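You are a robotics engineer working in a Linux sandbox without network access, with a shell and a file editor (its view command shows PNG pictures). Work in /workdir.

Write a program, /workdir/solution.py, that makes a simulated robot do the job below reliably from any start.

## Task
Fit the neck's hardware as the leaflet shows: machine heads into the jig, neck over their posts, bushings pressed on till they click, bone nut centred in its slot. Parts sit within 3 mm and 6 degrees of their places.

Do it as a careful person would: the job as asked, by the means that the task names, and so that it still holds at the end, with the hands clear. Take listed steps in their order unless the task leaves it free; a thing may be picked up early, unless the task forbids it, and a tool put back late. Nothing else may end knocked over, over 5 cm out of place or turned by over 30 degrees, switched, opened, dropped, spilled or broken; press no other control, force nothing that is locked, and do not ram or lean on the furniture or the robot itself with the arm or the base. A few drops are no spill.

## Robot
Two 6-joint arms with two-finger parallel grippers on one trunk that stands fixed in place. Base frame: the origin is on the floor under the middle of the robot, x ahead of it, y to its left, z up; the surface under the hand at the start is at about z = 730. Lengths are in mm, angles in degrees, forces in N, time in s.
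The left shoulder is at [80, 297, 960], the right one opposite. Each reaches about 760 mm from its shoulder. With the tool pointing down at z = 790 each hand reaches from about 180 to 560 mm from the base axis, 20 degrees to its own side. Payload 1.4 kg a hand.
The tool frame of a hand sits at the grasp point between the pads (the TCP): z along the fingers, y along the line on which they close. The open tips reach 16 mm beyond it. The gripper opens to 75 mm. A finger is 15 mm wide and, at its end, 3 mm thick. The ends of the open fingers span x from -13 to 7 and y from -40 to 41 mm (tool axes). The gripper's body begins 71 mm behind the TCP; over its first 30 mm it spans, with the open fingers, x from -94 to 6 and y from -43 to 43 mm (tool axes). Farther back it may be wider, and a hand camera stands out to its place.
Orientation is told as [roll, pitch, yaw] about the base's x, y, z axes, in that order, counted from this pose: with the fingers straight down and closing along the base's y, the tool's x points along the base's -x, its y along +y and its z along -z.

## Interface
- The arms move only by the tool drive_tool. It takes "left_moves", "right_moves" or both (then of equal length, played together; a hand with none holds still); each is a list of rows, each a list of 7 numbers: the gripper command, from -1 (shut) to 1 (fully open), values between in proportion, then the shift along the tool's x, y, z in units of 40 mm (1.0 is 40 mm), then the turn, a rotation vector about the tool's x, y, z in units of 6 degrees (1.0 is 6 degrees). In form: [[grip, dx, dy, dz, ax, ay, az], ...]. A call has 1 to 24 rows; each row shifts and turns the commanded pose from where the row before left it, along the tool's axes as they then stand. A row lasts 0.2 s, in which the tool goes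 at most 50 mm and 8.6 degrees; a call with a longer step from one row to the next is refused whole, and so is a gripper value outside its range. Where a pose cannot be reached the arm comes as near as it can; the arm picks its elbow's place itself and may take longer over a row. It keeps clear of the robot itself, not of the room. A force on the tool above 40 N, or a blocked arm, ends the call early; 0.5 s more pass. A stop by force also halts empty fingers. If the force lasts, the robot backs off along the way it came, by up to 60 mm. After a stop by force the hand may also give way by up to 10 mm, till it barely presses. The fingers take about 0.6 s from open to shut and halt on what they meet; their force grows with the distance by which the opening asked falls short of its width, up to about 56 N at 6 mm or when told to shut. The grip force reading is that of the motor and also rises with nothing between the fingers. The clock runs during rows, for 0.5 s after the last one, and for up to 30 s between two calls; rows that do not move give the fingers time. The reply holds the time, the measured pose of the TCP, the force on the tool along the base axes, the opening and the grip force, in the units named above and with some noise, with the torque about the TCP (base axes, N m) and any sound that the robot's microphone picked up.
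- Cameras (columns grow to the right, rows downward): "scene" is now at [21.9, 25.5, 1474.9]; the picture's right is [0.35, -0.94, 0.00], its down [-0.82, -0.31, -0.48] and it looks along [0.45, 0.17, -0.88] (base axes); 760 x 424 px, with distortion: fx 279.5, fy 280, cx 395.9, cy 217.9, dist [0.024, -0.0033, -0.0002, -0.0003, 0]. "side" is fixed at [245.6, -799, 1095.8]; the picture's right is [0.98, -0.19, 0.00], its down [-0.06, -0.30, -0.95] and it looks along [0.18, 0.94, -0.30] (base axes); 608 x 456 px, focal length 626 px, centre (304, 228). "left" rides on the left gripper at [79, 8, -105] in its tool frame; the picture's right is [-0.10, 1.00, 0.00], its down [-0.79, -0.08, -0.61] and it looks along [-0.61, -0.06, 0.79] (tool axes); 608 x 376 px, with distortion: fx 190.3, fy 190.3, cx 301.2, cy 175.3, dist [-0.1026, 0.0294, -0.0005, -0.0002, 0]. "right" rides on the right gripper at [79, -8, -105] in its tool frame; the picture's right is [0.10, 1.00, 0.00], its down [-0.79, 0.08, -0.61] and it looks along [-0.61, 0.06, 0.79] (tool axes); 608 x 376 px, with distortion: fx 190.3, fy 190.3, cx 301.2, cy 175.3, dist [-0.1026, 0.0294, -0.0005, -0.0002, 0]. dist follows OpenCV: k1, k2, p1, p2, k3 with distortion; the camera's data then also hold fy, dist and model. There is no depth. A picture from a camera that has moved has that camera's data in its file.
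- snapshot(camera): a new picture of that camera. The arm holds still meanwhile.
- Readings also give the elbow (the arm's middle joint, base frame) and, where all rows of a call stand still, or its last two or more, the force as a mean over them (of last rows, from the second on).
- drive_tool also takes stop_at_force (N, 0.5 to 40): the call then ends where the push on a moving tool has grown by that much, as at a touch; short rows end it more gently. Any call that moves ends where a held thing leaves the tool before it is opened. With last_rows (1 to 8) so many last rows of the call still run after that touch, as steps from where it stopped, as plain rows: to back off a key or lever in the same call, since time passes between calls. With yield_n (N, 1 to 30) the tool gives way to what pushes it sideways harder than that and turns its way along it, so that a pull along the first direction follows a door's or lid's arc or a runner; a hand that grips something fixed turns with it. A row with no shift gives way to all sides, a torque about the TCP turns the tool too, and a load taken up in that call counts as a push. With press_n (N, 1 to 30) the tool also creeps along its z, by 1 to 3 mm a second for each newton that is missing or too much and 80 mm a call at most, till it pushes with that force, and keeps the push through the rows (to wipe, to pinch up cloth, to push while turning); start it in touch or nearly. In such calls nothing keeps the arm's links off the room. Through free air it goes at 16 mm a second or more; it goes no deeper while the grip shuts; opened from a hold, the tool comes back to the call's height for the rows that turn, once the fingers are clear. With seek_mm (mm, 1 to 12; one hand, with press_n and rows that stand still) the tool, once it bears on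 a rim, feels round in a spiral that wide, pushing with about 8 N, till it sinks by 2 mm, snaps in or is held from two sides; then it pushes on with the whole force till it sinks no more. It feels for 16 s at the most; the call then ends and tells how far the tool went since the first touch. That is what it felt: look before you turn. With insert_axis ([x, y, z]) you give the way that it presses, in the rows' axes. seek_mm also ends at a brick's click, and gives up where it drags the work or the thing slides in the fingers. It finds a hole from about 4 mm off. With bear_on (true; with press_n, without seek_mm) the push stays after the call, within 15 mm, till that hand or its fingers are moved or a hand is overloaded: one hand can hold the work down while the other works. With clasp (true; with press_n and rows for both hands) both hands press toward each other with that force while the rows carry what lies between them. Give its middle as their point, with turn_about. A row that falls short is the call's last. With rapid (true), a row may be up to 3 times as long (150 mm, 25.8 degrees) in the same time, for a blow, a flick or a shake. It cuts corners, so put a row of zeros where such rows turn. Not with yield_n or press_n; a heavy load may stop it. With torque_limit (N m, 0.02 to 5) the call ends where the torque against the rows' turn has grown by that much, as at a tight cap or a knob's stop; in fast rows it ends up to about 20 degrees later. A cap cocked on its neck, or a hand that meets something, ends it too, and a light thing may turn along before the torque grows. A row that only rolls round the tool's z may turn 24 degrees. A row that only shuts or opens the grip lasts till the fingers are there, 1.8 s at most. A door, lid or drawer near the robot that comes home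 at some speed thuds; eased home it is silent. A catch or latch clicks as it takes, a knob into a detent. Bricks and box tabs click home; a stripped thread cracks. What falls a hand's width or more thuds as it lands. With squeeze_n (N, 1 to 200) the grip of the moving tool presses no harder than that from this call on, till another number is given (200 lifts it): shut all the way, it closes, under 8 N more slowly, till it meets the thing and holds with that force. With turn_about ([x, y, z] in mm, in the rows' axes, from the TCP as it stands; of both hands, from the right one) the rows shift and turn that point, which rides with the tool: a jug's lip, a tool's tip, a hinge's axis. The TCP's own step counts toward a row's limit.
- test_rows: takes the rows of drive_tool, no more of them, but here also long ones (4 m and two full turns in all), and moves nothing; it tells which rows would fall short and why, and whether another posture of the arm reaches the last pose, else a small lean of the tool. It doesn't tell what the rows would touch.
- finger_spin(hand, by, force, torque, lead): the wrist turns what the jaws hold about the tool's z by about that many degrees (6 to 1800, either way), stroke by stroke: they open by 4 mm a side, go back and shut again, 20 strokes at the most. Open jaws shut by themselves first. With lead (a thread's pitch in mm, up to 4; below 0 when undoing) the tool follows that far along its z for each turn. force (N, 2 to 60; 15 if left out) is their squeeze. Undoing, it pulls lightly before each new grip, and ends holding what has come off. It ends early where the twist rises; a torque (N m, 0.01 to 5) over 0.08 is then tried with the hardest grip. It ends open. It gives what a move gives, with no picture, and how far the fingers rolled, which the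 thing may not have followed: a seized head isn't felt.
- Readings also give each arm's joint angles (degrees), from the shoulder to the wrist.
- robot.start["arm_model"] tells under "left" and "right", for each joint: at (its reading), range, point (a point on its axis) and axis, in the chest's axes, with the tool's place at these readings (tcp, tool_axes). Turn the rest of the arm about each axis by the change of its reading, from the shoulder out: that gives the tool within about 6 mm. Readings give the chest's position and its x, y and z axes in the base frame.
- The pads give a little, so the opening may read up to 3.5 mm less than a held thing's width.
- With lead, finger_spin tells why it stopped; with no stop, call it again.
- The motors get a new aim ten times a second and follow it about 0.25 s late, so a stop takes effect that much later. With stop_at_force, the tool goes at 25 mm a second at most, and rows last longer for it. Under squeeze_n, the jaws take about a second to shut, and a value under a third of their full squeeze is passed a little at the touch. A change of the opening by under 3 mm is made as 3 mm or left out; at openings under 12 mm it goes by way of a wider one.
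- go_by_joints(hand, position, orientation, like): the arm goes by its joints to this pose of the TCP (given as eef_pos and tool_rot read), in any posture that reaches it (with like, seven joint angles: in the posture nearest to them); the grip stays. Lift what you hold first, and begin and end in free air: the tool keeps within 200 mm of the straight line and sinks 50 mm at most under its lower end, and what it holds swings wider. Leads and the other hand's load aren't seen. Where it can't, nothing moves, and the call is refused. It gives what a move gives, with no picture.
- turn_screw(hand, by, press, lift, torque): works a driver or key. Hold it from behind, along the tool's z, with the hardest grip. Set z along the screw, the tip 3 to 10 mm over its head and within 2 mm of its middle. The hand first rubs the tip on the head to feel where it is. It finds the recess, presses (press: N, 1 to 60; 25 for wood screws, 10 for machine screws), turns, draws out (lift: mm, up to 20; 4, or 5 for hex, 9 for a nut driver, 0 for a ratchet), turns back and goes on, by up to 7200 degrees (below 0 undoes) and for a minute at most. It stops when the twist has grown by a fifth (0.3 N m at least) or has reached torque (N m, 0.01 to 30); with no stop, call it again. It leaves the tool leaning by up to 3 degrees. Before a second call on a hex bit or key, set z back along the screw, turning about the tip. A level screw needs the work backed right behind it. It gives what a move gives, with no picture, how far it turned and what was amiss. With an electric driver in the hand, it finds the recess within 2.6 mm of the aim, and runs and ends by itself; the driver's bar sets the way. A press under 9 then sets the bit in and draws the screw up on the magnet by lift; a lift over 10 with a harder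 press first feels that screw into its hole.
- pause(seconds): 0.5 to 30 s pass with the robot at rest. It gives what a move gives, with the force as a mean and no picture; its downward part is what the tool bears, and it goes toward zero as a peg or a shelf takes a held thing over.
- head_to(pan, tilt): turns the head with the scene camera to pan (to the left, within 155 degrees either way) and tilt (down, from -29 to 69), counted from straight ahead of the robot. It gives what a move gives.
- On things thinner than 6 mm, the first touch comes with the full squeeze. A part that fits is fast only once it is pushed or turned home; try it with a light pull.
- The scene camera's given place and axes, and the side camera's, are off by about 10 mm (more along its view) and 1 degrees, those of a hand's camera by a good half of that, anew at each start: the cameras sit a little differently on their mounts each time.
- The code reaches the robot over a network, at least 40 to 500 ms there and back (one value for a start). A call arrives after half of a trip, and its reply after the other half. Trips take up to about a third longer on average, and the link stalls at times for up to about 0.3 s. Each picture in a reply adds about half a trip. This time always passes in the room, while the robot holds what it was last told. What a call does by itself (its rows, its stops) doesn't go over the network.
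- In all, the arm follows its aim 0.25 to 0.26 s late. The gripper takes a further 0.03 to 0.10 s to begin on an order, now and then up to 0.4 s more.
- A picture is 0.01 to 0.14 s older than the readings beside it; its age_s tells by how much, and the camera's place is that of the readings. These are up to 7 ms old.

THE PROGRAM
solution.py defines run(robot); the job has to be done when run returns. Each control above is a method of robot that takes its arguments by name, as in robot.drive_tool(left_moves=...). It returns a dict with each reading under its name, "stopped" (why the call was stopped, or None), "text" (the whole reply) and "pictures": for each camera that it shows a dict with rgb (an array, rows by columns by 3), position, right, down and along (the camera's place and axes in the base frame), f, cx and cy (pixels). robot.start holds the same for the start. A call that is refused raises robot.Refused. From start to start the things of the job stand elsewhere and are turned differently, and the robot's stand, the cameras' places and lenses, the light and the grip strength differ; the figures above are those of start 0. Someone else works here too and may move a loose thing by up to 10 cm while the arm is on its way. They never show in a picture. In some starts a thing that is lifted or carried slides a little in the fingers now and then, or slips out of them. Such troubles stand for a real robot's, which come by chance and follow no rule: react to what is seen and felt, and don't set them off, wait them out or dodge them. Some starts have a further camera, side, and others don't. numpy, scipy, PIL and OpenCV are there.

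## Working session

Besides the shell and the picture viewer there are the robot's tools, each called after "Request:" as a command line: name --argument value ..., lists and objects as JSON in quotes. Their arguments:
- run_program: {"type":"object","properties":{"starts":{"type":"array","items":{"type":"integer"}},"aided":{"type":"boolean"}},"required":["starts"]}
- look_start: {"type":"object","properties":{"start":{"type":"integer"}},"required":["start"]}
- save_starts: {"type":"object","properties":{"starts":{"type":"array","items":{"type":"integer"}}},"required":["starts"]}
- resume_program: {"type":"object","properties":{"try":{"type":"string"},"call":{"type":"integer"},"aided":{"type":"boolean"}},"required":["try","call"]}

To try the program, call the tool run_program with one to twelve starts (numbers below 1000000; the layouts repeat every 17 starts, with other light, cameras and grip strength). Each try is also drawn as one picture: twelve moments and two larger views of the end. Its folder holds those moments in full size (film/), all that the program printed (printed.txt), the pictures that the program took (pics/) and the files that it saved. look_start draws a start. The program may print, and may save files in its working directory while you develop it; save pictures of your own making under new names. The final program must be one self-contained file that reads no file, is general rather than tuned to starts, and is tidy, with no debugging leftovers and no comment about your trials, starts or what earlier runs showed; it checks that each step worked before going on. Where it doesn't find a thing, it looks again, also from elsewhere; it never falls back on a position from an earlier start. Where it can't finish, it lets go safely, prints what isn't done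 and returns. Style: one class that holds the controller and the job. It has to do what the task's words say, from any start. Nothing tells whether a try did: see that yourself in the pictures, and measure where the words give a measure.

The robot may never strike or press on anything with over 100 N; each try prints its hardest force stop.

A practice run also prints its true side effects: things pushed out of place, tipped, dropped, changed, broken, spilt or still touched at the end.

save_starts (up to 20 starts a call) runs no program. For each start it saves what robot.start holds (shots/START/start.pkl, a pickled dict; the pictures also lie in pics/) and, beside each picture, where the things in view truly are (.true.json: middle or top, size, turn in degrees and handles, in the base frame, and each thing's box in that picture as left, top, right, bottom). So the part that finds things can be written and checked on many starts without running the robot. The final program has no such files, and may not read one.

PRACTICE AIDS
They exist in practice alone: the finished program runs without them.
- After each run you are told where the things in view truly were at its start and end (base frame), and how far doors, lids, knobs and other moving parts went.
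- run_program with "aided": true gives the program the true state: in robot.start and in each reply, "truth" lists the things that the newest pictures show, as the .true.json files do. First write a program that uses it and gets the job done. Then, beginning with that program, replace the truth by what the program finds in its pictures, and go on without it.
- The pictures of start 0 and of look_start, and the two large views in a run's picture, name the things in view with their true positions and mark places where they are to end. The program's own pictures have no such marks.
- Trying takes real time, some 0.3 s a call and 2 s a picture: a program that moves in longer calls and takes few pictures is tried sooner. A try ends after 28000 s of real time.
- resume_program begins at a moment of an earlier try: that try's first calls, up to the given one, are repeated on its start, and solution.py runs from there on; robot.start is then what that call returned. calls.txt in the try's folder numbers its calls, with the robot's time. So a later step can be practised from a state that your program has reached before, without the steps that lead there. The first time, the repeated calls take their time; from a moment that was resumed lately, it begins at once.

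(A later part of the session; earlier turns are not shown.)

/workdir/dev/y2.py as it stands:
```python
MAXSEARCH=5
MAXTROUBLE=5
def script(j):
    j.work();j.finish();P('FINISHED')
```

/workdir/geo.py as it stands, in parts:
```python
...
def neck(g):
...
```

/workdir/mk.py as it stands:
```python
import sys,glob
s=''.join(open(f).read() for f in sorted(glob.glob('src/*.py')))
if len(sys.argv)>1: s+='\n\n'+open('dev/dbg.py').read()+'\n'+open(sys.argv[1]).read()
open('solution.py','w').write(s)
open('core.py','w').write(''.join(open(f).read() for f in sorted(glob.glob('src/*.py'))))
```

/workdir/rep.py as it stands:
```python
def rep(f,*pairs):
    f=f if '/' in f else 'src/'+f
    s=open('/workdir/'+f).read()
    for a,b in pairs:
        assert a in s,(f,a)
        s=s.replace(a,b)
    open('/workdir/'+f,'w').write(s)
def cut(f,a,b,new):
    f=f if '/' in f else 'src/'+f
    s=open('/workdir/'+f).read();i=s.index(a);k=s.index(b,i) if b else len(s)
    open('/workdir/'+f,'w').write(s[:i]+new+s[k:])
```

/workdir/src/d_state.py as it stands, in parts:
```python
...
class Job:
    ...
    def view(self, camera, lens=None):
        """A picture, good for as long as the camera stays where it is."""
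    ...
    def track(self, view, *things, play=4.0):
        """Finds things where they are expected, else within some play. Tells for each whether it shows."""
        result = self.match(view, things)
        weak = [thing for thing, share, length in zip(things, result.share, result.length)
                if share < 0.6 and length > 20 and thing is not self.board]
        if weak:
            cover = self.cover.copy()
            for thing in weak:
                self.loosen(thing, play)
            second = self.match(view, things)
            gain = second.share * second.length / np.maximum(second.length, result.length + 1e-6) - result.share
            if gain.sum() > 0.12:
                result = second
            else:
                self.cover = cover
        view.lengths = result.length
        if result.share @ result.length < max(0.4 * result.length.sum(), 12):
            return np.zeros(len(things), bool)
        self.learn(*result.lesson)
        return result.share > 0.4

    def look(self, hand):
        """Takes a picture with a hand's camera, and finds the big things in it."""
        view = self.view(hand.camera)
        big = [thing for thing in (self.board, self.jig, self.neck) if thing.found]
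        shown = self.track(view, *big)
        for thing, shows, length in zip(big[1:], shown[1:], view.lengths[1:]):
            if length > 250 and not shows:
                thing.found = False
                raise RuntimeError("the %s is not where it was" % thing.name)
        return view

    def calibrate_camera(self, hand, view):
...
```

```bash
cd /workdir && python - <<'E'
from rep import *
rep('d_state.py',
('''        view.lengths = result.length
''','''        view.missed = [thing for thing, share, length in zip(things, result.share, result.length)
                       if share < 0.25 and length > 250]
'''),
('''        big = [thing for thing in (self.board, self.jig, self.neck) if thing.found]
        shown = self.track(view, *big)
        for thing, shows, length in zip(big[1:], shown[1:], view.lengths[1:]):
            if length > 250 and not shows:
                thing.found = False
                raise RuntimeError("the %s is not where it was" % thing.name)
        return view
''','''        self.track(view, *[thing for thing in (self.board, self.jig, self.neck) if thing.found])
        for thing in view.missed:
            if thing is not self.board and self.neck.seat is None:
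                thing.found = False
                raise RuntimeError("the %s is not where it was" % thing.name)
        return view
'''))
E
python mk.py dev/y2.py && python -c "import ast;ast.parse(open('solution.py').read())"
```

```text
(no output)
```

Request:
run_program --starts '[0,1,3,7,8,13]' --aided true

```text
start 0: the program ran to its end; ended at 964 s after 524 calls; force stops 0; side effects: none; picture: runs/025_start0/film.png
truly, at the start (base frame, mm): maple guitar neck middle [276.0, 147.0, 765.0], turned -90.0 degrees; treble machine head middle [370.0, 77.0, 757.0], turned -86.0 degrees; treble machine head middle [370.0, 26.0, 757.0], turned -95.0 degrees; treble machine head middle [302.0, -215.0, 757.0], turned -4.0 degrees; bass machine head middle [370.0, -80.0, 757.0], turned -86.0 degrees; bass machine head middle [363.0, -249.0, 750.0], turned 171.0 degrees; bass machine head middle [370.0, -187.0, 757.0], turned -88.0 degrees; bone string nut middle [373.0, 270.0, 752.0], turned -90.0 degrees; brass bushing middle [352.0, 212.0, 752.0], turned 90.0 degrees; brass bushing middle [352.0, 172.0, 752.0], turned 90.0 degrees; brass bushing middle [352.0, 132.0, 752.0], turned 90.0 degrees; brass bushing middle [394.0, 212.0, 752.0], turned 90.0 degrees; brass bushing middle [394.0, 172.0, 752.0], turned 90.0 degrees; brass bushing middle [394.0, 132.0, 752.0], turned 90.0 degrees; green job board middle [394.0, 150.0, 741.0], turned -90.0 degrees; headstock jig middle [490.0, 156.0, 758.0], turned -90.0 degrees
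truly, at the end (base frame, mm): maple guitar neck middle [465.0, 146.0, 777.0], turned -87.0 degrees; treble machine head middle [441.0, -61.0, 772.0], turned -86.0 degrees; treble machine head middle [443.0, -98.0, 772.0], turned -87.0 degrees; treble machine head middle [445.0, -135.0, 772.0], turned -87.0 degrees; bass machine head middle [516.0, -94.0, 772.0], turned -87.0 degrees; bass machine head middle [519.0, -130.0, 772.0], turned -86.0 degrees; bass machine head middle [514.0, -57.0, 772.0], turned -87.0 degrees; bone string nut middle [349.0, 231.0, 741.0], turned 0.0 degrees; brass bushing middle [461.0, -132.0, 778.0], turned 22.0 degrees; brass bushing middle [458.0, -95.0, 778.0], turned 55.0 degrees; brass bushing middle [503.0, -129.0, 778.0], turned 44.0 degrees; brass bushing middle [456.0, -58.0, 778.0], turned 68.0 degrees; brass bushing middle [500.0, -92.0, 778.0], turned 59.0 degrees; brass bushing middle [498.0, -55.0, 778.0], turned 54.0 degrees; headstock jig middle [465.0, 155.0, 758.0], turned -87.0 degrees; green job board middle [369.0, 143.0, 741.0], turned -87.0 degrees
gave up 'too much trouble: the fingers do not get round a nut'

start 1: the program ran to its end; ended at 1531 s after 794 calls; force stops 0; side effects: neck bone is still touched; picture: runs/025_start1/film.png
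truly, at the start (base frame, mm): maple guitar neck middle [376.0, 147.0, 765.0], turned -90.0 degrees; treble machine head middle [487.0, 79.0, 757.0], turned -60.0 degrees; treble machine head middle [470.0, 26.0, 757.0], turned -95.0 degrees; treble machine head middle [470.0, -29.0, 757.0], turned -88.0 degrees; bass machine head middle [470.0, -80.0, 757.0], turned -86.0 degrees; bass machine head middle [470.0, -135.0, 757.0], turned -95.0 degrees; bass machine head middle [388.0, -233.0, 753.0], turned 150.0 degrees; bone string nut middle [473.0, 270.0, 752.0], turned -90.0 degrees; brass bushing middle [452.0, 212.0, 752.0], turned 90.0 degrees; brass bushing middle [452.0, 172.0, 752.0], turned 90.0 degrees; brass bushing middle [452.0, 132.0, 752.0], turned 90.0 degrees; brass bushing middle [494.0, 212.0, 752.0], turned 90.0 degrees; brass bushing middle [494.0, 172.0, 752.0], turned 90.0 degrees; brass bushing middle [494.0, 132.0, 752.0], turned 90.0 degrees; green job board middle [494.0, 150.0, 741.0], turned -90.0 degrees; headstock jig middle [590.0, 156.0, 758.0], turned -90.0 degrees
truly, at the end (base frame, mm): maple guitar neck middle [565.0, 142.0, 777.0], turned -93.0 degrees; treble machine head middle [512.0, -135.0, 772.0], turned -93.0 degrees; treble machine head middle [516.0, -61.0, 772.0], turned -93.0 degrees; treble machine head middle [514.0, -98.0, 772.0], turned -93.0 degrees; bass machine head middle [588.0, -102.0, 772.0], turned -93.0 degrees; bass machine head middle [590.0, -65.0, 772.0], turned -93.0 degrees; bass machine head middle [586.0, -139.0, 772.0], turned -93.0 degrees; bone string nut middle [559.0, -6.0, 819.0], turned -93.0 degrees; brass bushing middle [532.0, -59.0, 778.0], turned 78.0 degrees; brass bushing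 middle [528.0, -133.0, 778.0], turned 34.0 degrees; brass bushing middle [574.0, -62.0, 778.0], turned 75.0 degrees; brass bushing middle [530.0, -96.0, 778.0], turned 48.0 degrees; brass bushing middle [570.0, -135.0, 778.0], turned 33.0 degrees; brass bushing middle [572.0, -99.0, 778.0], turned 53.0 degrees; headstock jig middle [565.0, 150.0, 758.0], turned -93.0 degrees; green job board middle [494.0, 150.0, 741.0], turned -90.0 degrees
truly, parts that move: mailer right inner wall turns from 90 (shut) to 0 (open) degrees: -0 at the start, -0 to -0 on the way, -0 at the end; mailer right wall top turns from 90 (shut) to 0 (open) degrees: -0 at the start, -0 to -0 on the way, -0 at the end; mailer right front ear turns from 90 (shut) to 0 (open) degrees: -0 at the start, -0 to -0 on the way, -0 at the end
gave up 'too much trouble: a nut is not in the fingers as it should be'

start 3: the program ran to its end; ended at 1168 s after 600 calls; force stops 0; side effects: none; picture: runs/025_start3/film.png
truly, at the start (base frame, mm): maple guitar neck middle [376.0, 197.0, 765.0], turned -90.0 degrees; treble machine head middle [470.0, 127.0, 757.0], turned -86.0 degrees; treble machine head middle [470.0, 76.0, 757.0], turned -95.0 degrees; treble machine head middle [489.0, -23.0, 757.0], turned 127.0 degrees; bass machine head middle [397.0, -163.0, 757.0], turned -9.0 degrees; bass machine head middle [482.0, -108.0, 757.0], turned 173.0 degrees; bass machine head middle [458.0, -187.0, 748.0], turned -86.0 degrees; bone string nut middle [473.0, 320.0, 752.0], turned -90.0 degrees; brass bushing middle [452.0, 262.0, 752.0], turned 90.0 degrees; brass bushing middle [452.0, 222.0, 752.0], turned 90.0 degrees; brass bushing middle [452.0, 182.0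, 752.0], turned 90.0 degrees; brass bushing middle [494.0, 262.0, 752.0], turned 90.0 degrees; brass bushing middle [494.0, 222.0, 752.0], turned 90.0 degrees; brass bushing middle [494.0, 182.0, 752.0], turned 90.0 degrees; green job board middle [494.0, 200.0, 741.0], turned -90.0 degrees; headstock jig middle [590.0, 206.0, 758.0], turned -90.0 degrees
truly, at the end (base frame, mm): maple guitar neck middle [567.0, 192.0, 777.0], turned -94.0 degrees; treble machine head middle [516.0, -10.0, 772.0], turned -93.0 degrees; treble machine head middle [514.0, -47.0, 772.0], turned -93.0 degrees; treble machine head middle [511.0, -83.0, 772.0], turned -94.0 degrees; bass machine head middle [585.0, -88.0, 772.0], turned -92.0 degrees; bass machine head middle [588.0, -51.0, 772.0], turned -93.0 degrees; bass machine head middle [590.0, -15.0, 772.0], turned -93.0 degrees; bone string nut middle [556.0, 45.0, 789.0], turned -94.0 degrees; brass bushing middle [528.0, -83.0, 778.0], turned 26.0 degrees; brass bushing middle [532.0, -9.0, 778.0], turned 77.0 degrees; brass bushing middle [572.0, -48.0, 778.0], turned 52.0 degrees; brass bushing middle [530.0, -46.0, 778.0], turned 57.0 degrees; brass bushing middle [570.0, -85.0, 778.0], turned 48.0 degrees; brass bushing middle [574.0, -12.0, 778.0], turned 86.0 degrees; yellow power plug middle [593.0, -349.0, 736.0], turned 92.0 degrees; green job board middle [494.0, 200.0, 741.0], turned -90.0 degrees
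truly, parts that move: mailer right inner wall turns from 90 (shut) to 0 (open) degrees: -0 at the start, -0 to -0 on the way, -0 at the end; mailer right wall top turns from 90 (shut) to 0 (open) degrees: -0 at the start, -0 to -0 on the way, -0 at the end

start 7: the program ran to its end; ended at 1540 s after 686 calls; force stops 0; side effects: neck bone is still touched; picture: runs/025_start7/film.png
truly, at the start (base frame, mm): maple guitar neck middle [426.0, 197.0, 765.0], turned -90.0 degrees; treble machine head middle [498.0, 133.0, 757.0], turned 166.0 degrees; treble machine head middle [520.0, 76.0, 757.0], turned -95.0 degrees; treble machine head middle [537.0, 17.0, 757.0], turned -80.0 degrees; bass machine head middle [520.0, -30.0, 757.0], turned -86.0 degrees; bass machine head middle [447.0, -193.0, 748.0], turned -116.0 degrees; bass machine head middle [520.0, -137.0, 757.0], turned -88.0 degrees; bone string nut middle [523.0, 320.0, 752.0], turned -90.0 degrees; brass bushing middle [502.0, 262.0, 752.0], turned 90.0 degrees; brass bushing middle [502.0, 222.0, 752.0], turned 90.0 degrees; brass bushing middle [502.0, 182.0, 752.0], turned 90.0 degrees; brass bushing middle [544.0, 262.0, 752.0], turned 90.0 degrees; brass bushing middle [544.0, 222.0, 752.0], turned 90.0 degrees; brass bushing middle [544.0, 182.0, 752.0], turned 90.0 degrees; green job board middle [544.0, 200.0, 741.0], turned -90.0 degrees; headstock jig middle [640.0, 206.0, 758.0], turned -90.0 degrees
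truly, at the end (base frame, mm): maple guitar neck middle [616.0, 192.0, 777.0], turned -94.0 degrees; treble machine head middle [560.0, -84.0, 772.0], turned -93.0 degrees; treble machine head middle [565.0, -10.0, 772.0], turned -93.0 degrees; treble machine head middle [563.0, -47.0, 772.0], turned -94.0 degrees; bass machine head middle [634.0, -89.0, 772.0], turned -93.0 degrees; bass machine head middle [637.0, -52.0, 772.0], turned -93.0 degrees; bass machine head middle [639.0, -15.0, 772.0], turned -93.0 degrees; bone string nut middle [422.0, 92.0, 766.0], turned -119.0 degrees; brass bushing middle [576.0, -83.0, 778.0], turned 48.0 degrees; brass bushing middle [581.0, -9.0, 778.0], turned 80.0 degrees; brass bushing middle [623.0, -12.0, 778.0], turned 73.0 degrees; brass bushing middle [579.0, -46.0, 778.0], turned 51.0 degrees; brass bushing middle [618.0, -85.0, 778.0], turned 33.0 degrees; brass bushing middle [621.0, -48.0, 778.0], turned 33.0 degrees; green job board middle [544.0, 200.0, 741.0], turned -90.0 degrees; headstock jig middle [614.0, 201.0, 758.0], turned -93.0 degrees
truly, parts that move: mailer right front ear turns from 90 (shut) to 0 (open) degrees: -0 at the start, -0 to -0 on the way, -0 at the end
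gave up 'too much trouble: a nut is not in the fingers as it should be'

start 8: the program ran to its end; ended at 1037 s after 585 calls; force stops 0; side effects: neck head is still touched; picture: runs/025_start8/film.png
truly, at the start (base frame, mm): maple guitar neck middle [426.0, 247.0, 765.0], turned -90.0 degrees; treble machine head middle [507.0, 181.0, 757.0], turned 125.0 degrees; treble machine head middle [520.0, 126.0, 757.0], turned -95.0 degrees; treble machine head middle [547.0, 57.0, 757.0], turned -134.0 degrees; bass machine head middle [435.0, -141.0, 752.0], turned -145.0 degrees; bass machine head middle [505.0, -41.0, 757.0], turned -29.0 degrees; bass machine head middle [502.0, -115.0, 757.0], turned -135.0 degrees; bone string nut middle [523.0, 370.0, 752.0], turned -90.0 degrees; brass bushing middle [502.0, 312.0, 752.0], turned 90.0 degrees; brass bushing middle [502.0, 272.0, 752.0], turned 90.0 degrees; brass bushing middle [502.0, 232.0, 752.0], turned 90.0 degrees; brass bushing middle [544.0, 312.0, 752.0], turned 90.0 degrees; brass bushing middle [544.0, 272.0, 752.0], turned 90.0 degrees; brass bushing middle [544.0, 232.0, 752.0], turned 90.0 degrees; green job board middle [544.0, 250.0, 741.0], turned -90.0 degrees; headstock jig middle [640.0, 256.0, 758.0], turned -90.0 degrees
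truly, at the end (base frame, mm): maple guitar neck middle [426.0, 247.0, 765.0], turned -90.0 degrees; treble machine head middle [559.0, -29.0, 772.0], turned -93.0 degrees; treble machine head middle [564.0, 44.0, 772.0], turned -94.0 degrees; treble machine head middle [561.0, 8.0, 772.0], turned -94.0 degrees; bass machine head middle [636.0, 4.0, 790.0], turned -92.0 degrees; bass machine head middle [505.0, -41.0, 757.0], turned -29.0 degrees; bass machine head middle [638.0, 39.0, 772.0], turned -94.0 degrees; bone string nut middle [523.0, 370.0, 752.0], turned -90.0 degrees; brass bushing middle [502.0, 312.0, 752.0], turned 90.0 degrees; brass bushing middle [502.0, 272.0, 752.0], turned 90.0 degrees; brass bushing middle [502.0, 232.0, 752.0], turned 90.0 degrees; brass bushing middle [544.0, 312.0, 752.0], turned 90.0 degrees; brass bushing middle [544.0, 272.0, 752.0], turned 90.0 degrees; brass bushing middle [544.0, 232.0, 752.0], turned 90.0 degrees; headstock jig middle [616.0, 256.0, 758.0], turned -94.0 degrees; green job board middle [544.0, 250.0, 741.0], turned -90.0 degrees
gave up 'too much trouble: a machine head does not go into its place'

start 13: the program ran to its end; ended at 1055 s after 563 calls; force stops 0; side effects: neck bone is still touched; picture: runs/025_start13/film.png
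truly, at the start (base frame, mm): maple guitar neck middle [376.0, 97.0, 765.0], turned -90.0 degrees; treble machine head middle [470.0, 27.0, 757.0], turned -86.0 degrees; treble machine head middle [470.0, -24.0, 757.0], turned -95.0 degrees; treble machine head middle [470.0, -79.0, 757.0], turned -88.0 degrees; bass machine head middle [470.0, -130.0, 757.0], turned -86.0 degrees; bass machine head middle [473.0, -196.0, 757.0], turned -128.0 degrees; bass machine head middle [394.0, -270.0, 757.0], turned 144.0 degrees; bone string nut middle [473.0, 220.0, 752.0], turned -90.0 degrees; brass bushing middle [452.0, 162.0, 752.0], turned 90.0 degrees; brass bushing middle [452.0, 122.0, 752.0], turned 90.0 degrees; brass bushing middle [452.0, 82.0, 752.0], turned 90.0 degrees; brass bushing middle [494.0, 162.0, 752.0], turned 90.0 degrees; brass bushing middle [494.0, 122.0, 752.0], turned 90.0 degrees; brass bushing middle [494.0, 82.0, 752.0], turned 90.0 degrees; green job board middle [494.0, 100.0, 741.0], turned -90.0 degrees; headstock jig middle [590.0, 106.0, 758.0], turned -90.0 degrees
truly, at the end (base frame, mm): maple guitar neck middle [590.0, 97.0, 777.0], turned -90.0 degrees; treble machine head middle [554.0, -145.0, 772.0], turned -90.0 degrees; treble machine head middle [554.0, -182.0, 772.0], turned -90.0 degrees; treble machine head middle [553.0, -108.0, 772.0], turned -90.0 degrees; bass machine head middle [628.0, -108.0, 772.0], turned -91.0 degrees; bass machine head middle [628.0, -145.0, 772.0], turned -90.0 degrees; bass machine head middle [628.0, -182.0, 772.0], turned -90.0 degrees; bone string nut middle [587.0, -52.0, 815.0], turned -90.0 degrees; brass bushing middle [570.0, -106.0, 778.0], turned 46.0 degrees; brass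 bushing middle [570.0, -143.0, 778.0], turned 58.0 degrees; brass bushing middle [612.0, -143.0, 778.0], turned 61.0 degrees; brass bushing middle [570.0, -180.0, 778.0], turned 36.0 degrees; brass bushing middle [612.0, -180.0, 778.0], turned 61.0 degrees; brass bushing middle [612.0, -106.0, 778.0], turned 61.0 degrees; headstock jig middle [590.0, 106.0, 758.0], turned -90.0 degrees; green job board middle [494.0, 100.0, 741.0], turned -90.0 degrees
gave up 'too much trouble: a nut is not in the fingers as it should be'
```

```bash
cd /workdir; for s in 0 1 3 7 8 13; do echo "=== $s"; grep -E "PLAN|TROUBLE|CARRIED.*False|DRAWN|SETDOWN|SEARCH|GAVE UP|CRASH|FINISHED|!!" runs/025_start$s/log.txt | grep -v "heard: snap" | cut -c1-190; done
```

```text
=== 0
SEARCH None
DRAWN True [95.9 -243.3 -0.0 y0.0 l0.0] err [-0.1 -0.1  0. ] true head [490.0, 156.0, 758.0] y-90.0 l0
PLAN treb14 [384.3 86.9 739.4 y-175.8 l0.0] right from [382.5 85.8 775.1 y34 t15] to jig6 [467.0 -49.6 790.0 y30 t15] cpu 0.5
PLAN treb13 [384.8 34.0 739.5 y175.3 l0.0] right from [383.0 33.1 775.2 y25 t15] to jig6 [467.2 -86.2 790.1 y31 t15] cpu 0.4
PLAN treb10 [302.2 -191.3 741.0 y-94.4 l4.0] right from [300.9 -194.9 776.7 y86 t14] to jig6 [467.9 -122.0 790.2 y1 t10] cpu 0.5
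PLAN bass9 [353.7 -177.8 739.4 y2.4 l0.0] right from [352.0 -178.9 775.2 y32 t15] to jig6 [508.4 -49.1 790.0 y30 t15] cpu 0.4
PLAN bass12 [353.3 -71.9 739.5 y4.5 l0.0] right from [351.6 -73.1 775.2 y35 t15] to jig6 [508.9 -85.3 790.0 y31 t15] cpu 0.7
PLAN bass11 [364.5 -222.1 734.7 y-101.6 l17.1] right from [371.1 -227.6 769.4 y-55 t-2] to jig6 [509.5 -122.9 790.0 y46 t15] cpu 0.4
PLAN neck7 [275.2 -86.6 753.6 y0.6 l0.0] left from [272.5 159.4 771.5 y-89 t0] to jig6 [486.6 161.6 783.4 y-89 t-0] cpu 0.2
PLAN bush18 [390.5 139.6 747.6 y0.6 l0.0] right from [389.3 137.4 767.2 y61 t20] to bass9 [507.2 -48.8 793.1 y31 t20] cpu 0.4
PLAN bush19 [348.5 138.6 747.6 y0.6 l0.0] right from [347.7 137.3 767.4 y61 t15] to bass11 [508.6 -121.5 793.3 y16 t15] cpu 0.4
PLAN bush15 [389.5 179.4 747.6 y0.6 l0.0] right from [387.8 176.3 767.0 y61 t25] to bass12 [506.2 -86.0 792.9 y30 t25] cpu 0.4
PLAN bush20 [347.6 179.0 747.7 y0.6 l0.0] right from [345.9 175.9 767.0 y61 t25] to treb13 [464.1 -86.3 792.9 y31 t25] cpu 0.5
PLAN bush17 [388.8 219.3 747.6 y0.6 l0.0] left from [386.3 220.0 767.2 y-14 t20] to treb14 [464.7 -46.2 793.2 y-44 t20] cpu 0.3
PLAN bush16 [346.5 218.8 747.6 y0.6 l0.0] right from [344.3 214.9 766.6 y61 t30] to treb10 [462.8 -123.3 792.5 y16 t30] cpu 0.3
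PLAN nut8 [366.6 277.0 747.6 y0.5 l0.0] left from [366.7 277.0 769.9 y1 t20] to neck7 [486.8 6.6 807.8 y1 t20] cpu 0.3
   !! stopped in row 7 (left hand): the held thing left the tool; the commanded pose is now the measured one ['stopped in row 7 (left hand): the held thing left the tool; the commanded pose 
TROUBLE the left arm was stopped: None call 464 view 115
SEARCH [-19.79 119.65  29.42]
PLAN nut8 [374.2 277.0 739.5 y0.1 l0.0] left from [374.2 277.0 761.9 y0 t20] to neck7 [486.8 6.4 807.8 y1 t20] cpu 0.2
TROUBLE a nut is not in the fingers as it should be call 478 view 118
SETDOWN nut8
   !! stopped in row 8 (left hand): the held thing left the tool; the commanded pose is now the measured one ['stopped in row 8 (left hand): the held thing left the tool; the commanded pose 
TROUBLE the left arm was stopped: None call 480 view 118
SEARCH [ -6.23 158.3   79.52]
PLAN nut8 [439.6 293.9 790.8 y3.2 l3.2] left from [440.4 293.0 813.1 y2 t18] to neck7 [471.6 5.2 806.9 y4 t20] cpu 0.1
TROUBLE a nut is not in the fingers as it should be call 493 view 121
SEARCH [ 55.2  134.78  50.53]
PLAN nut8 [449.4 227.4 791.2 y3.0 l6.6] left from [450.6 225.2 813.4 y1 t17] to neck7 [472.5 4.1 807.3 y4 t20] cpu 0.2
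TROUBLE the fingers do not get round a nut call 524 view 127
GAVE UP ~~~~~^^
    if s.troubles>=globals().get('MAXTROUBLE',99): raise KeyError('too much trouble: %s'%e)
=== 1
SEARCH None
PLAN bass9 [477.4 -125.0 738.0 y-4.0 l0.0] right from [475.5 -125.9 773.7 y26 t15] to boar5 [486.8 -172.6 773.7 y16 t15] cpu 1.8
CARRIED bass9 False
DRAWN False [95.7 -243.4 0.0 y0.0 l0.0] not shown
PLAN bass10 [476.2 -71.7 737.3 y4.7 l0.0] right from [475.3 -73.6 773.0 y65 t15] to boar5 [484.9 -81.0 773.0 y-14 t15] cpu 1.3
CARRIED bass10 False
DRAWN False [96.0 -243.3 -0.2 y0.0 l0.0] not shown
PLAN treb11 [507.4 -19.4 737.3 y-176.0 l0.0] right from [505.1 -20.9 772.8 y34 t20] to boar5 [484.3 -38.6 772.8 y46 t20] cpu 1.2
CARRIED treb11 False
DRAWN False [96.1 -243.3 -0.2 y0.0 l0.0] err [-0.  -0.1 -0.1] true head [590.0, 156.0, 758.0] y-90.0 l0
PLAN treb13 [520.4 97.4 737.3 y-149.0 l0.0] left from [518.9 98.9 773.0 y-44 t15] to boar5 [462.6 99.3 773.0 y-30 t15] cpu 1.2
CARRIED treb13 False
DRAWN False [96.1 -243.3 -0.2 y0.0 l0.0] err [-0.  -0.1 -0.1] true head [590.0, 156.0, 758.0] y-90.0 l0
DRAWN False [56.0 -248.2 -0.1 y-3.4 l0.0] err [-0.3  0.6 -0.1] true head [565.0, 150.0, 758.0] y-93.0 l0
DRAWN True [56.0 -248.2 -0.1 y-3.4 l0.0] err [-0.3  0.6 -0.1] true head [565.0, 150.0, 758.0] y-93.0 l0
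PLAN treb12 [506.0 33.2 737.7 y173.4 l0.0] right from [502.9 31.9 772.9 y23 t25] to jig6 [548.3 -54.8 787.8 y27 t25] cpu 0.4
PLAN treb11 [483.7 -39.4 737.6 y-165.1 l0.0] right from [481.8 -41.3 773.2 y45 t20] to jig6 [546.9 -91.6 788.0 y27 t20] cpu 0.3
PLAN treb13 [465.0 96.5 737.6 y-135.1 l0.0] right from [462.6 94.1 772.9 y45 t25] to jig6 [543.8 -127.0 787.7 y-3 t25] cpu 0.4
PLAN bass9 [484.1 -174.1 737.6 y-15.1 l0.0] right from [480.3 -175.1 772.5 y15 t30] to jig6 [589.6 -57.9 787.4 y27 t30] cpu 1.4
PLAN bass10 [484.3 -82.4 737.6 y-75.1 l0.0] right from [481.4 -79.5 772.5 y-45 t30] to jig6 [588.0 -95.0 787.4 y27 t30] cpu 1.5
PLAN bass14 [420.3 -207.6 736.1 y-125.3 l20.1] right from [418.0 -216.3 770.4 y-95 t5] to jig6 [586.0 -131.7 787.7 y27 t25] cpu 1.2
PLAN neck7 [395.7 -86.5 751.4 y-0.1 l0.0] left from [395.8 159.5 769.4 y-90 t0] to jig6 [584.6 153.7 781.4 y-93 t-0] cpu 0.2
PLAN bush20 [513.8 138.6 745.9 y-0.2 l0.0] left from [512.5 139.4 765.7 y-30 t15] to boar5 [382.2 52.7 757.7 y-45 t15] cpu 1.6
CARRIED bush20 False
PLAN bush19 [470.5 138.0 746.0 y-0.1 l0.0] right from [466.7 134.2 764.6 y45 t35] to bass9 [587.0 -59.2 790.5 y28 t35] cpu 1.9
PLAN bush20 [381.7 51.1 738.0 y-15.0 l0.0] right from [378.6 48.0 757.0 y45 t30] to bass10 [585.6 -95.0 790.9 y28 t30] cpu 0.4
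PLAN bush18 [513.0 179.1 746.0 y-0.0 l0.0] left from [511.5 179.5 765.8 y-15 t15] to boar5 [381.1 7.7 757.9 y-45 t15] cpu 1.5
CARRIED bush18 False
PLAN bush18 [381.6 5.0 738.1 y-30.0 l0.0] right from [379.2 2.5 757.5 y45 t25] to bass14 [582.8 -131.1 791.3 y12 t25] cpu 0.3
PLAN bush15 [469.3 178.2 746.1 y-0.0 l0.0] left from [467.8 178.6 765.9 y-15 t15] to boar5 [380.1 7.0 757.9 y-45 t15] cpu 1.5
CARRIED bush15 False
PLAN bush15 [381.4 6.7 738.1 y-30.0 l0.0] right from [379.7 4.9 757.8 y45 t20] to treb13 [540.9 -128.6 791.6 y12 t20] cpu 0.3
PLAN bush17 [511.1 218.7 746.1 y-0.0 l0.0] left from [509.7 219.1 765.9 y-15 t15] to boar5 [379.5 6.7 758.0 y-45 t15] cpu 1.5
CARRIED bush17 False
PLAN bush17 [380.5 5.2 738.2 y-30.0 l0.0] right from [378.7 3.4 757.8 y45 t20] to treb11 [542.7 -91.9 791.7 y24 t20] cpu 0.3
PLAN bush16 [467.9 218.6 746.2 y-0.0 l0.0] left from [463.6 219.7 765.2 y-15 t30] to treb12 [543.7 -51.9 791.1 y-34 t30] cpu 1.7
PLAN nut8 [488.3 275.7 746.1 y0.2 l0.0] left from [485.4 275.7 768.2 y0 t30] to neck7 [569.5 -0.4 806.0 y-3 t30] cpu 1.4
TROUBLE a nut does not go into its place call 709 view 158
SETDOWN nut8
PLAN nut8 [380.3 48.7 738.1 y-30.0 l0.0] left from [377.7 50.2 760.2 y-30 t30] to neck7 [569.2 -0.5 805.9 y-3 t30] cpu 1.6
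TROUBLE a nut is not in the fingers as it should be call 729 view 163
SETDOWN nut8
PLAN nut8 [460.2 -39.5 738.1 y-45.0 l0.0] left from [458.1 -37.4 760.2 y-45 t30] to neck7 [568.7 -0.5 806.0 y-3 t30] cpu 1.5
TROUBLE a nut is not in the fingers as it should be call 749 view 168
SETDOWN nut8
PLAN nut8 [459.8 -39.9 738.2 y-45.0 l0.0] left from [457.7 -37.9 760.2 y-45 t30] to neck7 [568.3 -0.5 806.0 y-3 t30] cpu 1.6
TROUBLE a nut is not in the fingers as it should be call 769 view 173
SETDOWN nut8
PLAN nut8 [460.0 -38.3 738.2 y-45.0 l0.0] left from [457.9 -36.2 760.3 y-45 t30] to neck7 [568.2 -0.4 806.0 y-3 t30] cpu 1.5
TROUBLE a nut is not in the fingers as it should be call 794 view 179
GAVE UP  File "solution.py", line 1591, in work
    if s.troubles>=globals().get('MAXTROUBLE',99): raise KeyError('too much trouble: %s'%e)
=== 3
SEARCH None
PLAN treb10 [476.2 -50.4 739.7 y36.5 l0.0] right from [474.1 -50.7 775.4 y6 t15] to boar5 [440.0 -102.3 775.4 y59 t15] cpu 1.5
CARRIED treb10 False
DRAWN False [95.8 -243.3 0.1 y0.1 l0.0] not shown
PLAN bass11 [483.4 -107.2 739.6 y-97.2 l0.0] right from [482.2 -106.6 775.5 y-22 t10] to boar5 [430.0 -146.5 775.5 y59 t10] cpu 1.6
CARRIED bass11 False
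DRAWN False [95.8 -243.3 0.2 y0.1 l0.0] not shown
DRAWN False [55.7 -246.5 0.2 y-3.5 l0.0] err [-0.2  1.3  0.1] true head [565.0, 201.0, 758.0] y-93.0 l0
DRAWN True [55.7 -246.5 0.2 y-3.5 l0.0] err [-0.2  1.3  0.1] true head [565.0, 201.0, 758.0] y-93.0 l0
PLAN treb14 [485.0 114.9 739.6 y-177.1 l0.0] left from [481.9 116.5 774.9 y-27 t25] to jig6 [526.2 -21.7 790.0 y-34 t25] cpu 0.4
PLAN treb13 [484.2 61.2 739.6 y172.8 l0.0] right from [481.5 59.1 774.9 y38 t25] to jig6 [523.9 -62.9 790.0 y41 t25] cpu 0.4
PLAN treb10 [440.6 -101.2 739.6 y89.5 l0.0] right from [438.8 -100.2 775.4 y-31 t15] to jig6 [522.5 -99.5 790.4 y56 t15] cpu 0.5
PLAN bass12 [438.4 -200.2 730.8 y3.6 l1.6] right from [436.0 -202.0 765.8 y33 t28] to jig6 [567.5 -28.6 789.5 y26 t30] cpu 0.4
PLAN bass11 [430.5 -145.8 739.8 y-15.5 l0.0] right from [427.3 -146.7 775.0 y14 t25] to jig6 [564.9 -65.3 790.0 y26 t25] cpu 0.4
PLAN bass9 [388.1 -190.4 737.1 y80.6 l5.7] right from [387.9 -197.2 771.9 y80 t30] to jig6 [562.0 -100.6 790.1 y-4 t25] cpu 0.3
PLAN neck7 [372.2 -56.7 753.8 y-0.5 l0.0] left from [373.8 189.3 771.7 y-90 t-0] to jig6 [563.2 183.5 783.8 y-94 t-0] cpu 0.3
PLAN bush19 [492.0 167.8 747.8 y-0.5 l0.0] left from [486.8 169.2 766.4 y-15 t35] to bass12 [565.2 -23.7 792.5 y-34 t35] cpu 2.3
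PLAN bush16 [449.9 168.3 747.8 y-0.5 l0.0] left from [448.4 168.7 767.6 y-15 t15] to boar5 [379.8 37.6 759.6 y-45 t15] cpu 1.7
CARRIED bush16 False
PLAN bush16 [381.5 38.5 739.8 y-30.4 l0.0] right from [379.0 36.0 759.2 y45 t25] to bass11 [563.2 -64.5 793.2 y26 t25] cpu 0.6
PLAN bush18 [491.7 208.4 747.9 y-0.5 l0.0] left from [490.2 208.8 767.7 y-15 t15] to boar5 [379.4 38.1 759.7 y-45 t15] cpu 1.6
CARRIED bush18 False
PLAN bush18 [381.4 36.5 739.9 y-30.4 l0.0] right from [379.6 34.8 759.5 y45 t20] to bass9 [561.1 -100.4 793.6 y27 t20] cpu 0.5
PLAN bush20 [448.8 208.7 747.9 y-0.4 l0.0] left from [445.4 209.6 767.3 y-15 t25] to treb14 [523.8 -20.8 793.4 y-33 t25] cpu 0.4
PLAN bush17 [491.3 248.8 747.9 y-0.4 l0.0] left from [486.9 248.8 766.9 y-0 t30] to treb13 [520.2 -57.0 793.0 y-34 t30] cpu 0.2
PLAN bush15 [449.1 249.3 747.9 y-0.4 l0.0] left from [447.5 249.3 767.7 y-0 t15] to boar5 [378.6 38.5 759.7 y-45 t15] cpu 1.5
CARRIED bush15 False
PLAN bush15 [380.3 38.2 740.0 y-45.4 l0.0] right from [379.3 37.2 759.8 y45 t15] to treb10 [519.1 -96.4 793.8 y25 t15] cpu 0.4
PLAN nut8 [469.8 306.8 748.0 y-0.4 l0.0] left from [468.4 306.8 770.3 y-0 t25] to neck7 [550.7 31.0 808.2 y-4 t25] cpu 0.2
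FINISHED
=== 7
SEARCH None
PLAN treb10 [552.2 28.9 739.2 y-169.8 l0.0] left from [549.4 30.9 774.4 y-35 t25] to boar5 [493.3 460.1 774.4 y15 t25] cpu 0.9
CARRIED treb10 False
DRAWN False [95.6 -243.2 0.0 y0.0 l0.0] err [-0.6  0.   0.1] true head [640.0, 206.0, 758.0] y-90.0 l0
PLAN treb14 [538.4 -24.1 739.6 y171.3 l0.0] right from [535.2 -25.3 774.8 y21 t25] to boar5 [509.9 -35.6 774.8 y45 t25] cpu 1.0
TROUBLE a machine head is not where it was call 49 view 13
SEARCH [  -7.59 -232.04    0.02]
PLAN bass14 [502.0 -22.1 740.1 y4.2 l0.0] right from [501.5 -24.8 775.6 y79 t20] to boar5 [509.5 -33.0 775.6 y-0 t20] cpu 1.1
CARRIED bass14 False
DRAWN False [95.9 -243.2 -0.1 y0.1 l0.0] err [-0.3 -0.  -0. ] true head [640.0, 206.0, 758.0] y-90.0 l0
DRAWN False [54.3 -247.5 -0.0 y-3.4 l0.0] err [-0.8  0.3 -0. ] true head [614.0, 201.0, 758.0] y-93.0 l0
DRAWN True [54.3 -247.5 -0.0 y-3.4 l0.0] err [-0.8  0.3 -0. ] true head [614.0, 201.0, 758.0] y-93.0 l0
PLAN treb12 [534.2 84.0 740.5 y174.7 l0.0] right from [530.7 81.1 775.1 y40 t35] to jig6 [573.7 -5.0 790.0 y41 t35] cpu 0.8
PLAN treb10 [492.0 462.1 740.5 y-120.1 l0.0] left from [490.2 461.1 776.2 y30 t15] to boar5 [499.5 59.0 776.2 y-30 t15] cpu 0.9
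CARRIED treb10 False
PLAN treb10 [500.5 56.5 740.5 y180.0 l0.0] right from [497.6 54.8 775.8 y30 t25] to jig6 [571.7 -40.1 790.7 y26 t25] cpu 0.5
PLAN treb13 [492.7 124.2 740.6 y76.1 l0.0] left from [492.2 126.2 776.4 y-74 t15] to boar5 [498.0 56.9 776.3 y15 t15] cpu 1.1
CARRIED treb13 False
PLAN treb13 [499.5 56.9 740.4 y165.0 l0.0] right from [496.6 55.2 775.7 y30 t25] to jig6 [569.6 -77.6 790.5 y42 t25] cpu 0.4
PLAN bass9 [499.9 -126.6 740.4 y1.9 l0.0] right from [495.6 -129.4 774.6 y32 t40] to jig6 [613.6 -6.6 789.4 y26 t40] cpu 1.7
PLAN bass11 [428.5 -175.4 731.5 y-25.5 l0.0] right from [424.0 -175.8 766.1 y4 t35] to jig6 [611.2 -42.7 789.9 y27 t35] cpu 1.5
PLAN bass14 [507.7 -30.6 740.6 y-74.8 l0.0] right from [504.9 -27.7 775.5 y-45 t30] to jig6 [609.2 -79.0 790.4 y27 t30] cpu 1.3
PLAN neck7 [420.5 -35.3 754.7 y0.3 l0.0] left from [418.8 210.9 772.5 y-92 t8] to jig6 [606.9 206.8 784.4 y-95 t8] cpu 0.2
PLAN bush19 [537.3 189.2 748.7 y0.3 l0.0] left from [535.9 189.6 768.5 y-15 t15] to boar5 [396.7 58.1 760.6 y-30 t15] cpu 1.8
CARRIED bush19 False
PLAN bush19 [398.1 58.1 740.8 y-14.7 l0.0] right from [394.4 54.3 759.4 y45 t35] to bass11 [610.0 -43.1 793.2 y27 t35] cpu 1.6
PLAN bush15 [494.8 189.3 748.8 y0.2 l0.0] right from [490.4 184.9 766.9 y45 t40] to bass9 [610.8 -6.7 792.7 y27 t40] cpu 2.1
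PLAN bush20 [536.4 229.6 748.8 y0.2 l0.0] left from [534.9 229.6 768.6 y0 t15] to boar5 [395.9 58.2 760.7 y-30 t15] cpu 1.5
CARRIED bush20 False
PLAN bush20 [397.2 56.8 740.9 y-29.8 l0.0] right from [394.1 53.6 759.9 y45 t30] to bass14 [607.3 -79.7 793.7 y27 t30] cpu 1.6
PLAN bush16 [494.5 229.6 748.8 y0.2 l0.0] left from [489.3 231.0 767.4 y-15 t35] to treb12 [569.3 1.5 793.3 y-33 t35] cpu 1.4
PLAN bush18 [535.9 269.7 748.8 y0.2 l0.0] left from [534.4 269.7 768.6 y0 t15] to boar5 [395.8 58.2 760.7 y-30 t15] cpu 1.4
CARRIED bush18 False
PLAN bush18 [396.8 58.8 740.9 y-29.8 l0.0] right from [394.4 56.3 760.3 y45 t25] to treb10 [568.0 -39.9 794.2 y26 t25] cpu 0.4
PLAN bush17 [494.1 269.8 748.9 y0.2 l0.0] left from [492.6 269.8 768.7 y0 t15] to boar5 [395.6 58.2 760.7 y-30 t15] cpu 1.4
CARRIED bush17 False
PLAN bush17 [397.6 56.8 740.9 y-29.8 l0.0] right from [395.1 54.3 760.3 y45 t25] to treb13 [565.8 -76.8 794.2 y27 t25] cpu 0.3
TROUBLE a bushing is not where it was call 589 view 135
SEARCH [-139.33 -150.48   -0.  ]
PLAN bush17 [391.8 133.6 741.0 y0.2 l0.0] right from [390.1 130.6 760.3 y60 t25] to treb13 [565.5 -76.9 794.2 y27 t25] cpu 0.2
PLAN nut8 [514.2 327.6 748.9 y0.2 l0.0] left from [509.8 327.6 770.7 y0 t35] to neck7 [594.0 52.5 808.5 y-4 t35] cpu 1.5
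TROUBLE a nut is not in the fingers as it should be call 647 view 148
SETDOWN nut8
PLAN nut8 [486.7 12.1 741.0 y-29.8 l0.0] left from [482.9 14.3 762.7 y-30 t35] to neck7 [594.6 52.4 808.5 y-4 t35] cpu 1.4
TROUBLE a nut does not go into its place call 666 view 153
SETDOWN nut8
PLAN nut8 [407.8 101.8 741.1 y-29.8 l0.0] left from [404.0 104.0 762.8 y-30 t35] to neck7 [594.8 52.1 808.5 y-4 t35] cpu 1.4
TROUBLE a nut is not in the fingers as it should be call 686 view 157
GAVE UP  File "solution.py", line 1591, in work
    if s.troubles>=globals().get('MAXTROUBLE',99): raise KeyError('too much trouble: %s'%e)
=== 8
SEARCH None
PLAN treb13 [557.1 36.6 739.9 y136.6 l0.0] left from [554.2 38.2 775.1 y-28 t25] to boar5 [489.0 535.0 775.1 y75 t25] cpu 0.9
CARRIED treb13 False
DRAWN False [95.6 -243.3 0.1 y0.0 l0.0] err [-0.6 -0.1  0.2] true head [640.0, 256.0, 758.0] y-90.0 l0
DRAWN False [53.3 -242.1 0.1 y-4.1 l0.0] err [0.  0.4 0.2] true head [615.0, 256.0, 758.0] y-94.0 l0
DRAWN True [53.3 -242.1 0.1 y-4.1 l0.0] err [0.  0.4 0.2] true head [615.0, 256.0, 758.0] y-94.0 l0
PLAN treb12 [531.2 117.5 739.8 y175.2 l0.0] left from [527.5 118.8 774.7 y-20 t30] to jig6 [571.2 38.2 789.8 y-19 t30] cpu 1.3
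PLAN treb13 [487.0 540.6 739.8 y-119.6 l0.0] left from [483.1 538.3 774.4 y30 t35] to jig6 [568.9 2.7 789.4 y-34 t35] cpu 0.9
TROUBLE a machine head does not go into its place call 161 view 33
SETDOWN treb13
PLAN treb13 [499.9 89.6 739.8 y-179.6 l0.0] left from [495.9 91.9 774.4 y-30 t35] to jig6 [568.1 2.8 789.4 y-34 t35] cpu 1.6
TROUBLE a machine head does not go into its place call 243 view 48
SETDOWN treb13
PLAN treb13 [500.2 89.5 739.8 y-179.6 l0.0] left from [496.2 91.7 774.3 y-30 t35] to jig6 [568.3 2.8 789.4 y-34 t35] cpu 1.1
TROUBLE a machine head does not go into its place call 319 view 63
SETDOWN treb13
PLAN treb13 [501.1 90.0 739.8 y-179.6 l0.0] left from [497.2 92.2 774.3 y-30 t35] to jig6 [568.1 2.7 789.5 y-34 t35] cpu 1.2
PLAN treb14 [489.8 161.1 739.8 y35.8 l0.0] left from [489.7 162.5 775.7 y-84 t10] to boar5 [498.4 89.4 775.6 y45 t10] cpu 1.3
CARRIED treb14 False
PLAN treb14 [499.7 90.5 739.7 y165.4 l0.0] right from [495.7 88.2 774.3 y30 t35] to jig6 [566.4 -39.8 789.4 y41 t35] cpu 1.4
TROUBLE a machine head does not go into its place call 453 view 90
SETDOWN treb14
PLAN treb14 [498.4 93.6 739.5 y165.1 l0.0] right from [494.5 91.3 774.0 y30 t35] to jig6 [564.7 -38.6 789.1 y41 t35] cpu 1.0
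PLAN bass9 [486.6 -109.6 739.1 y-44.3 l0.2] left from [483.8 -105.1 773.2 y-59 t40] to jig6 [610.4 36.7 788.6 y-19 t40] cpu 1.2
PLAN bass11 [420.9 -130.9 737.1 y-53.1 l13.3] left from [422.3 -133.4 771.5 y-68 t27] to jig6 [607.3 -1.1 788.7 y-19 t40] cpu 1.0
TROUBLE a machine head does not go into its place call 585 view 117
GAVE UP olution.py", line 1583, in work
    if s.troubles>=globals().get('MAXTROUBLE',99): raise KeyError('too much trouble: %s'%e)
=== 13
SEARCH None
DRAWN True [95.6 -242.8 0.2 y0.1 l0.0] err [-0.6  0.4  0.3] true head [590.0, 106.0, 758.0] y-90.0 l0
PLAN treb11 [480.7 -70.3 738.9 y-176.8 l0.0] right from [478.1 -71.2 774.4 y18 t20] to jig6 [561.6 -101.2 789.6 y15 t20] cpu 0.4
PLAN treb14 [479.8 35.9 739.4 y-176.6 l0.0] right from [477.5 34.4 774.9 y33 t20] to jig6 [561.0 -138.4 790.1 y30 t20] cpu 0.5
PLAN treb13 [479.4 -17.7 739.5 y173.6 l0.0] right from [477.4 -18.0 775.2 y9 t15] to jig6 [560.8 -174.9 790.2 y15 t15] cpu 0.4
PLAN bass12 [447.7 -123.3 739.5 y3.9 l0.0] right from [444.0 -124.6 774.4 y19 t30] to jig6 [600.8 -101.5 789.4 y15 t30] cpu 0.4
PLAN bass9 [455.0 -178.3 739.5 y-38.3 l0.0] right from [451.9 -176.9 774.7 y-23 t25] to jig6 [601.4 -138.3 789.7 y15 t25] cpu 0.3
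PLAN bass10 [397.4 -252.2 739.3 y-125.9 l1.4] right from [397.2 -249.5 774.6 y-96 t24] to jig6 [601.1 -176.1 789.7 y30 t25] cpu 0.2
PLAN neck7 [368.9 -136.8 753.7 y0.1 l0.0] left from [368.0 109.8 771.4 y-94 t15] to jig6 [582.1 109.8 783.4 y-94 t15] cpu 0.3
PLAN bush20 [486.0 88.1 747.6 y0.1 l0.0] right from [482.9 85.0 766.6 y45 t30] to bass12 [599.3 -101.4 792.5 y15 t30] cpu 0.3
PLAN bush17 [443.4 87.9 747.5 y0.1 l0.0] right from [440.9 85.5 766.9 y45 t25] to bass9 [599.8 -138.1 792.8 y15 t25] cpu 0.4
PLAN bush18 [485.4 128.0 747.5 y0.1 l0.0] right from [482.3 124.8 766.5 y45 t30] to bass10 [598.8 -175.4 792.5 y15 t30] cpu 2.2
TROUBLE the fingers do not get round a bushing call 285 view 78
PLAN bush18 [485.6 127.8 747.5 y0.1 l0.2] right from [482.5 124.7 766.5 y45 t30] to bass10 [598.5 -175.5 792.4 y15 t30] cpu 1.8
PLAN bush15 [443.3 127.5 747.5 y0.1 l0.0] right from [440.8 125.1 766.8 y45 t25] to treb14 [557.4 -138.1 792.8 y14 t25] cpu 0.3
PLAN bush19 [485.0 167.9 747.5 y0.1 l0.0] left from [483.5 168.3 767.3 y-15 t15] to boar5 [374.5 1.6 759.3 y-45 t15] cpu 1.8
CARRIED bush19 False
PLAN bush19 [374.6 0.2 739.6 y-29.9 l0.0] right from [373.5 -0.9 759.4 y45 t15] to treb13 [558.4 -175.0 793.3 y15 t15] cpu 0.3
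PLAN bush16 [442.4 167.6 747.5 y0.1 l0.0] left from [440.9 168.0 767.3 y-15 t15] to boar5 [383.9 1.1 759.4 y-45 t15] cpu 1.6
CARRIED bush16 False
PLAN bush16 [384.3 -0.4 739.6 y-29.9 l0.0] right from [382.5 -2.1 759.2 y45 t20] to treb11 [556.9 -101.2 793.1 y15 t20] cpu 0.3
TROUBLE a bushing is not where it was call 442 view 110
SEARCH [-100.54 -105.56   -0.01]
PLAN bush16 [344.0 -81.1 739.6 y0.1 l0.0] right from [341.9 -82.3 759.2 y30 t20] to treb11 [557.0 -101.1 793.1 y15 t20] cpu 0.2
PLAN nut8 [462.7 225.4 747.5 y0.1 l0.0] left from [465.7 225.4 769.6 y0 t10] to boar5 [387.5 46.0 761.6 y15 t10] cpu 1.4
CARRIED nut8 False
PLAN nut8 [383.8 44.6 739.5 y15.1 l0.0] right from [381.0 43.8 761.6 y15 t30] to neck7 [577.9 -45.9 807.6 y0 t30] cpu 1.6
TROUBLE a nut is not in the fingers as it should be call 523 view 129
SETDOWN nut8
PLAN nut8 [434.9 -89.9 739.5 y30.2 l0.0] right from [432.4 -91.4 761.6 y30 t30] to neck7 [578.1 -45.9 807.6 y0 t30] cpu 1.6
TROUBLE a nut is not in the fingers as it should be call 543 view 134
SETDOWN nut8
PLAN nut8 [434.3 -90.1 739.5 y30.2 l0.0] right from [431.7 -91.6 761.6 y30 t30] to neck7 [578.4 -45.9 807.5 y0 t30] cpu 1.6
TROUBLE a nut is not in the fingers as it should be call 563 view 139
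GAVE UP  File "solution.py", line 1591, in work
    if s.troubles>=globals().get('MAXTROUBLE',99): raise KeyError('too much trouble: %s'%e)
```

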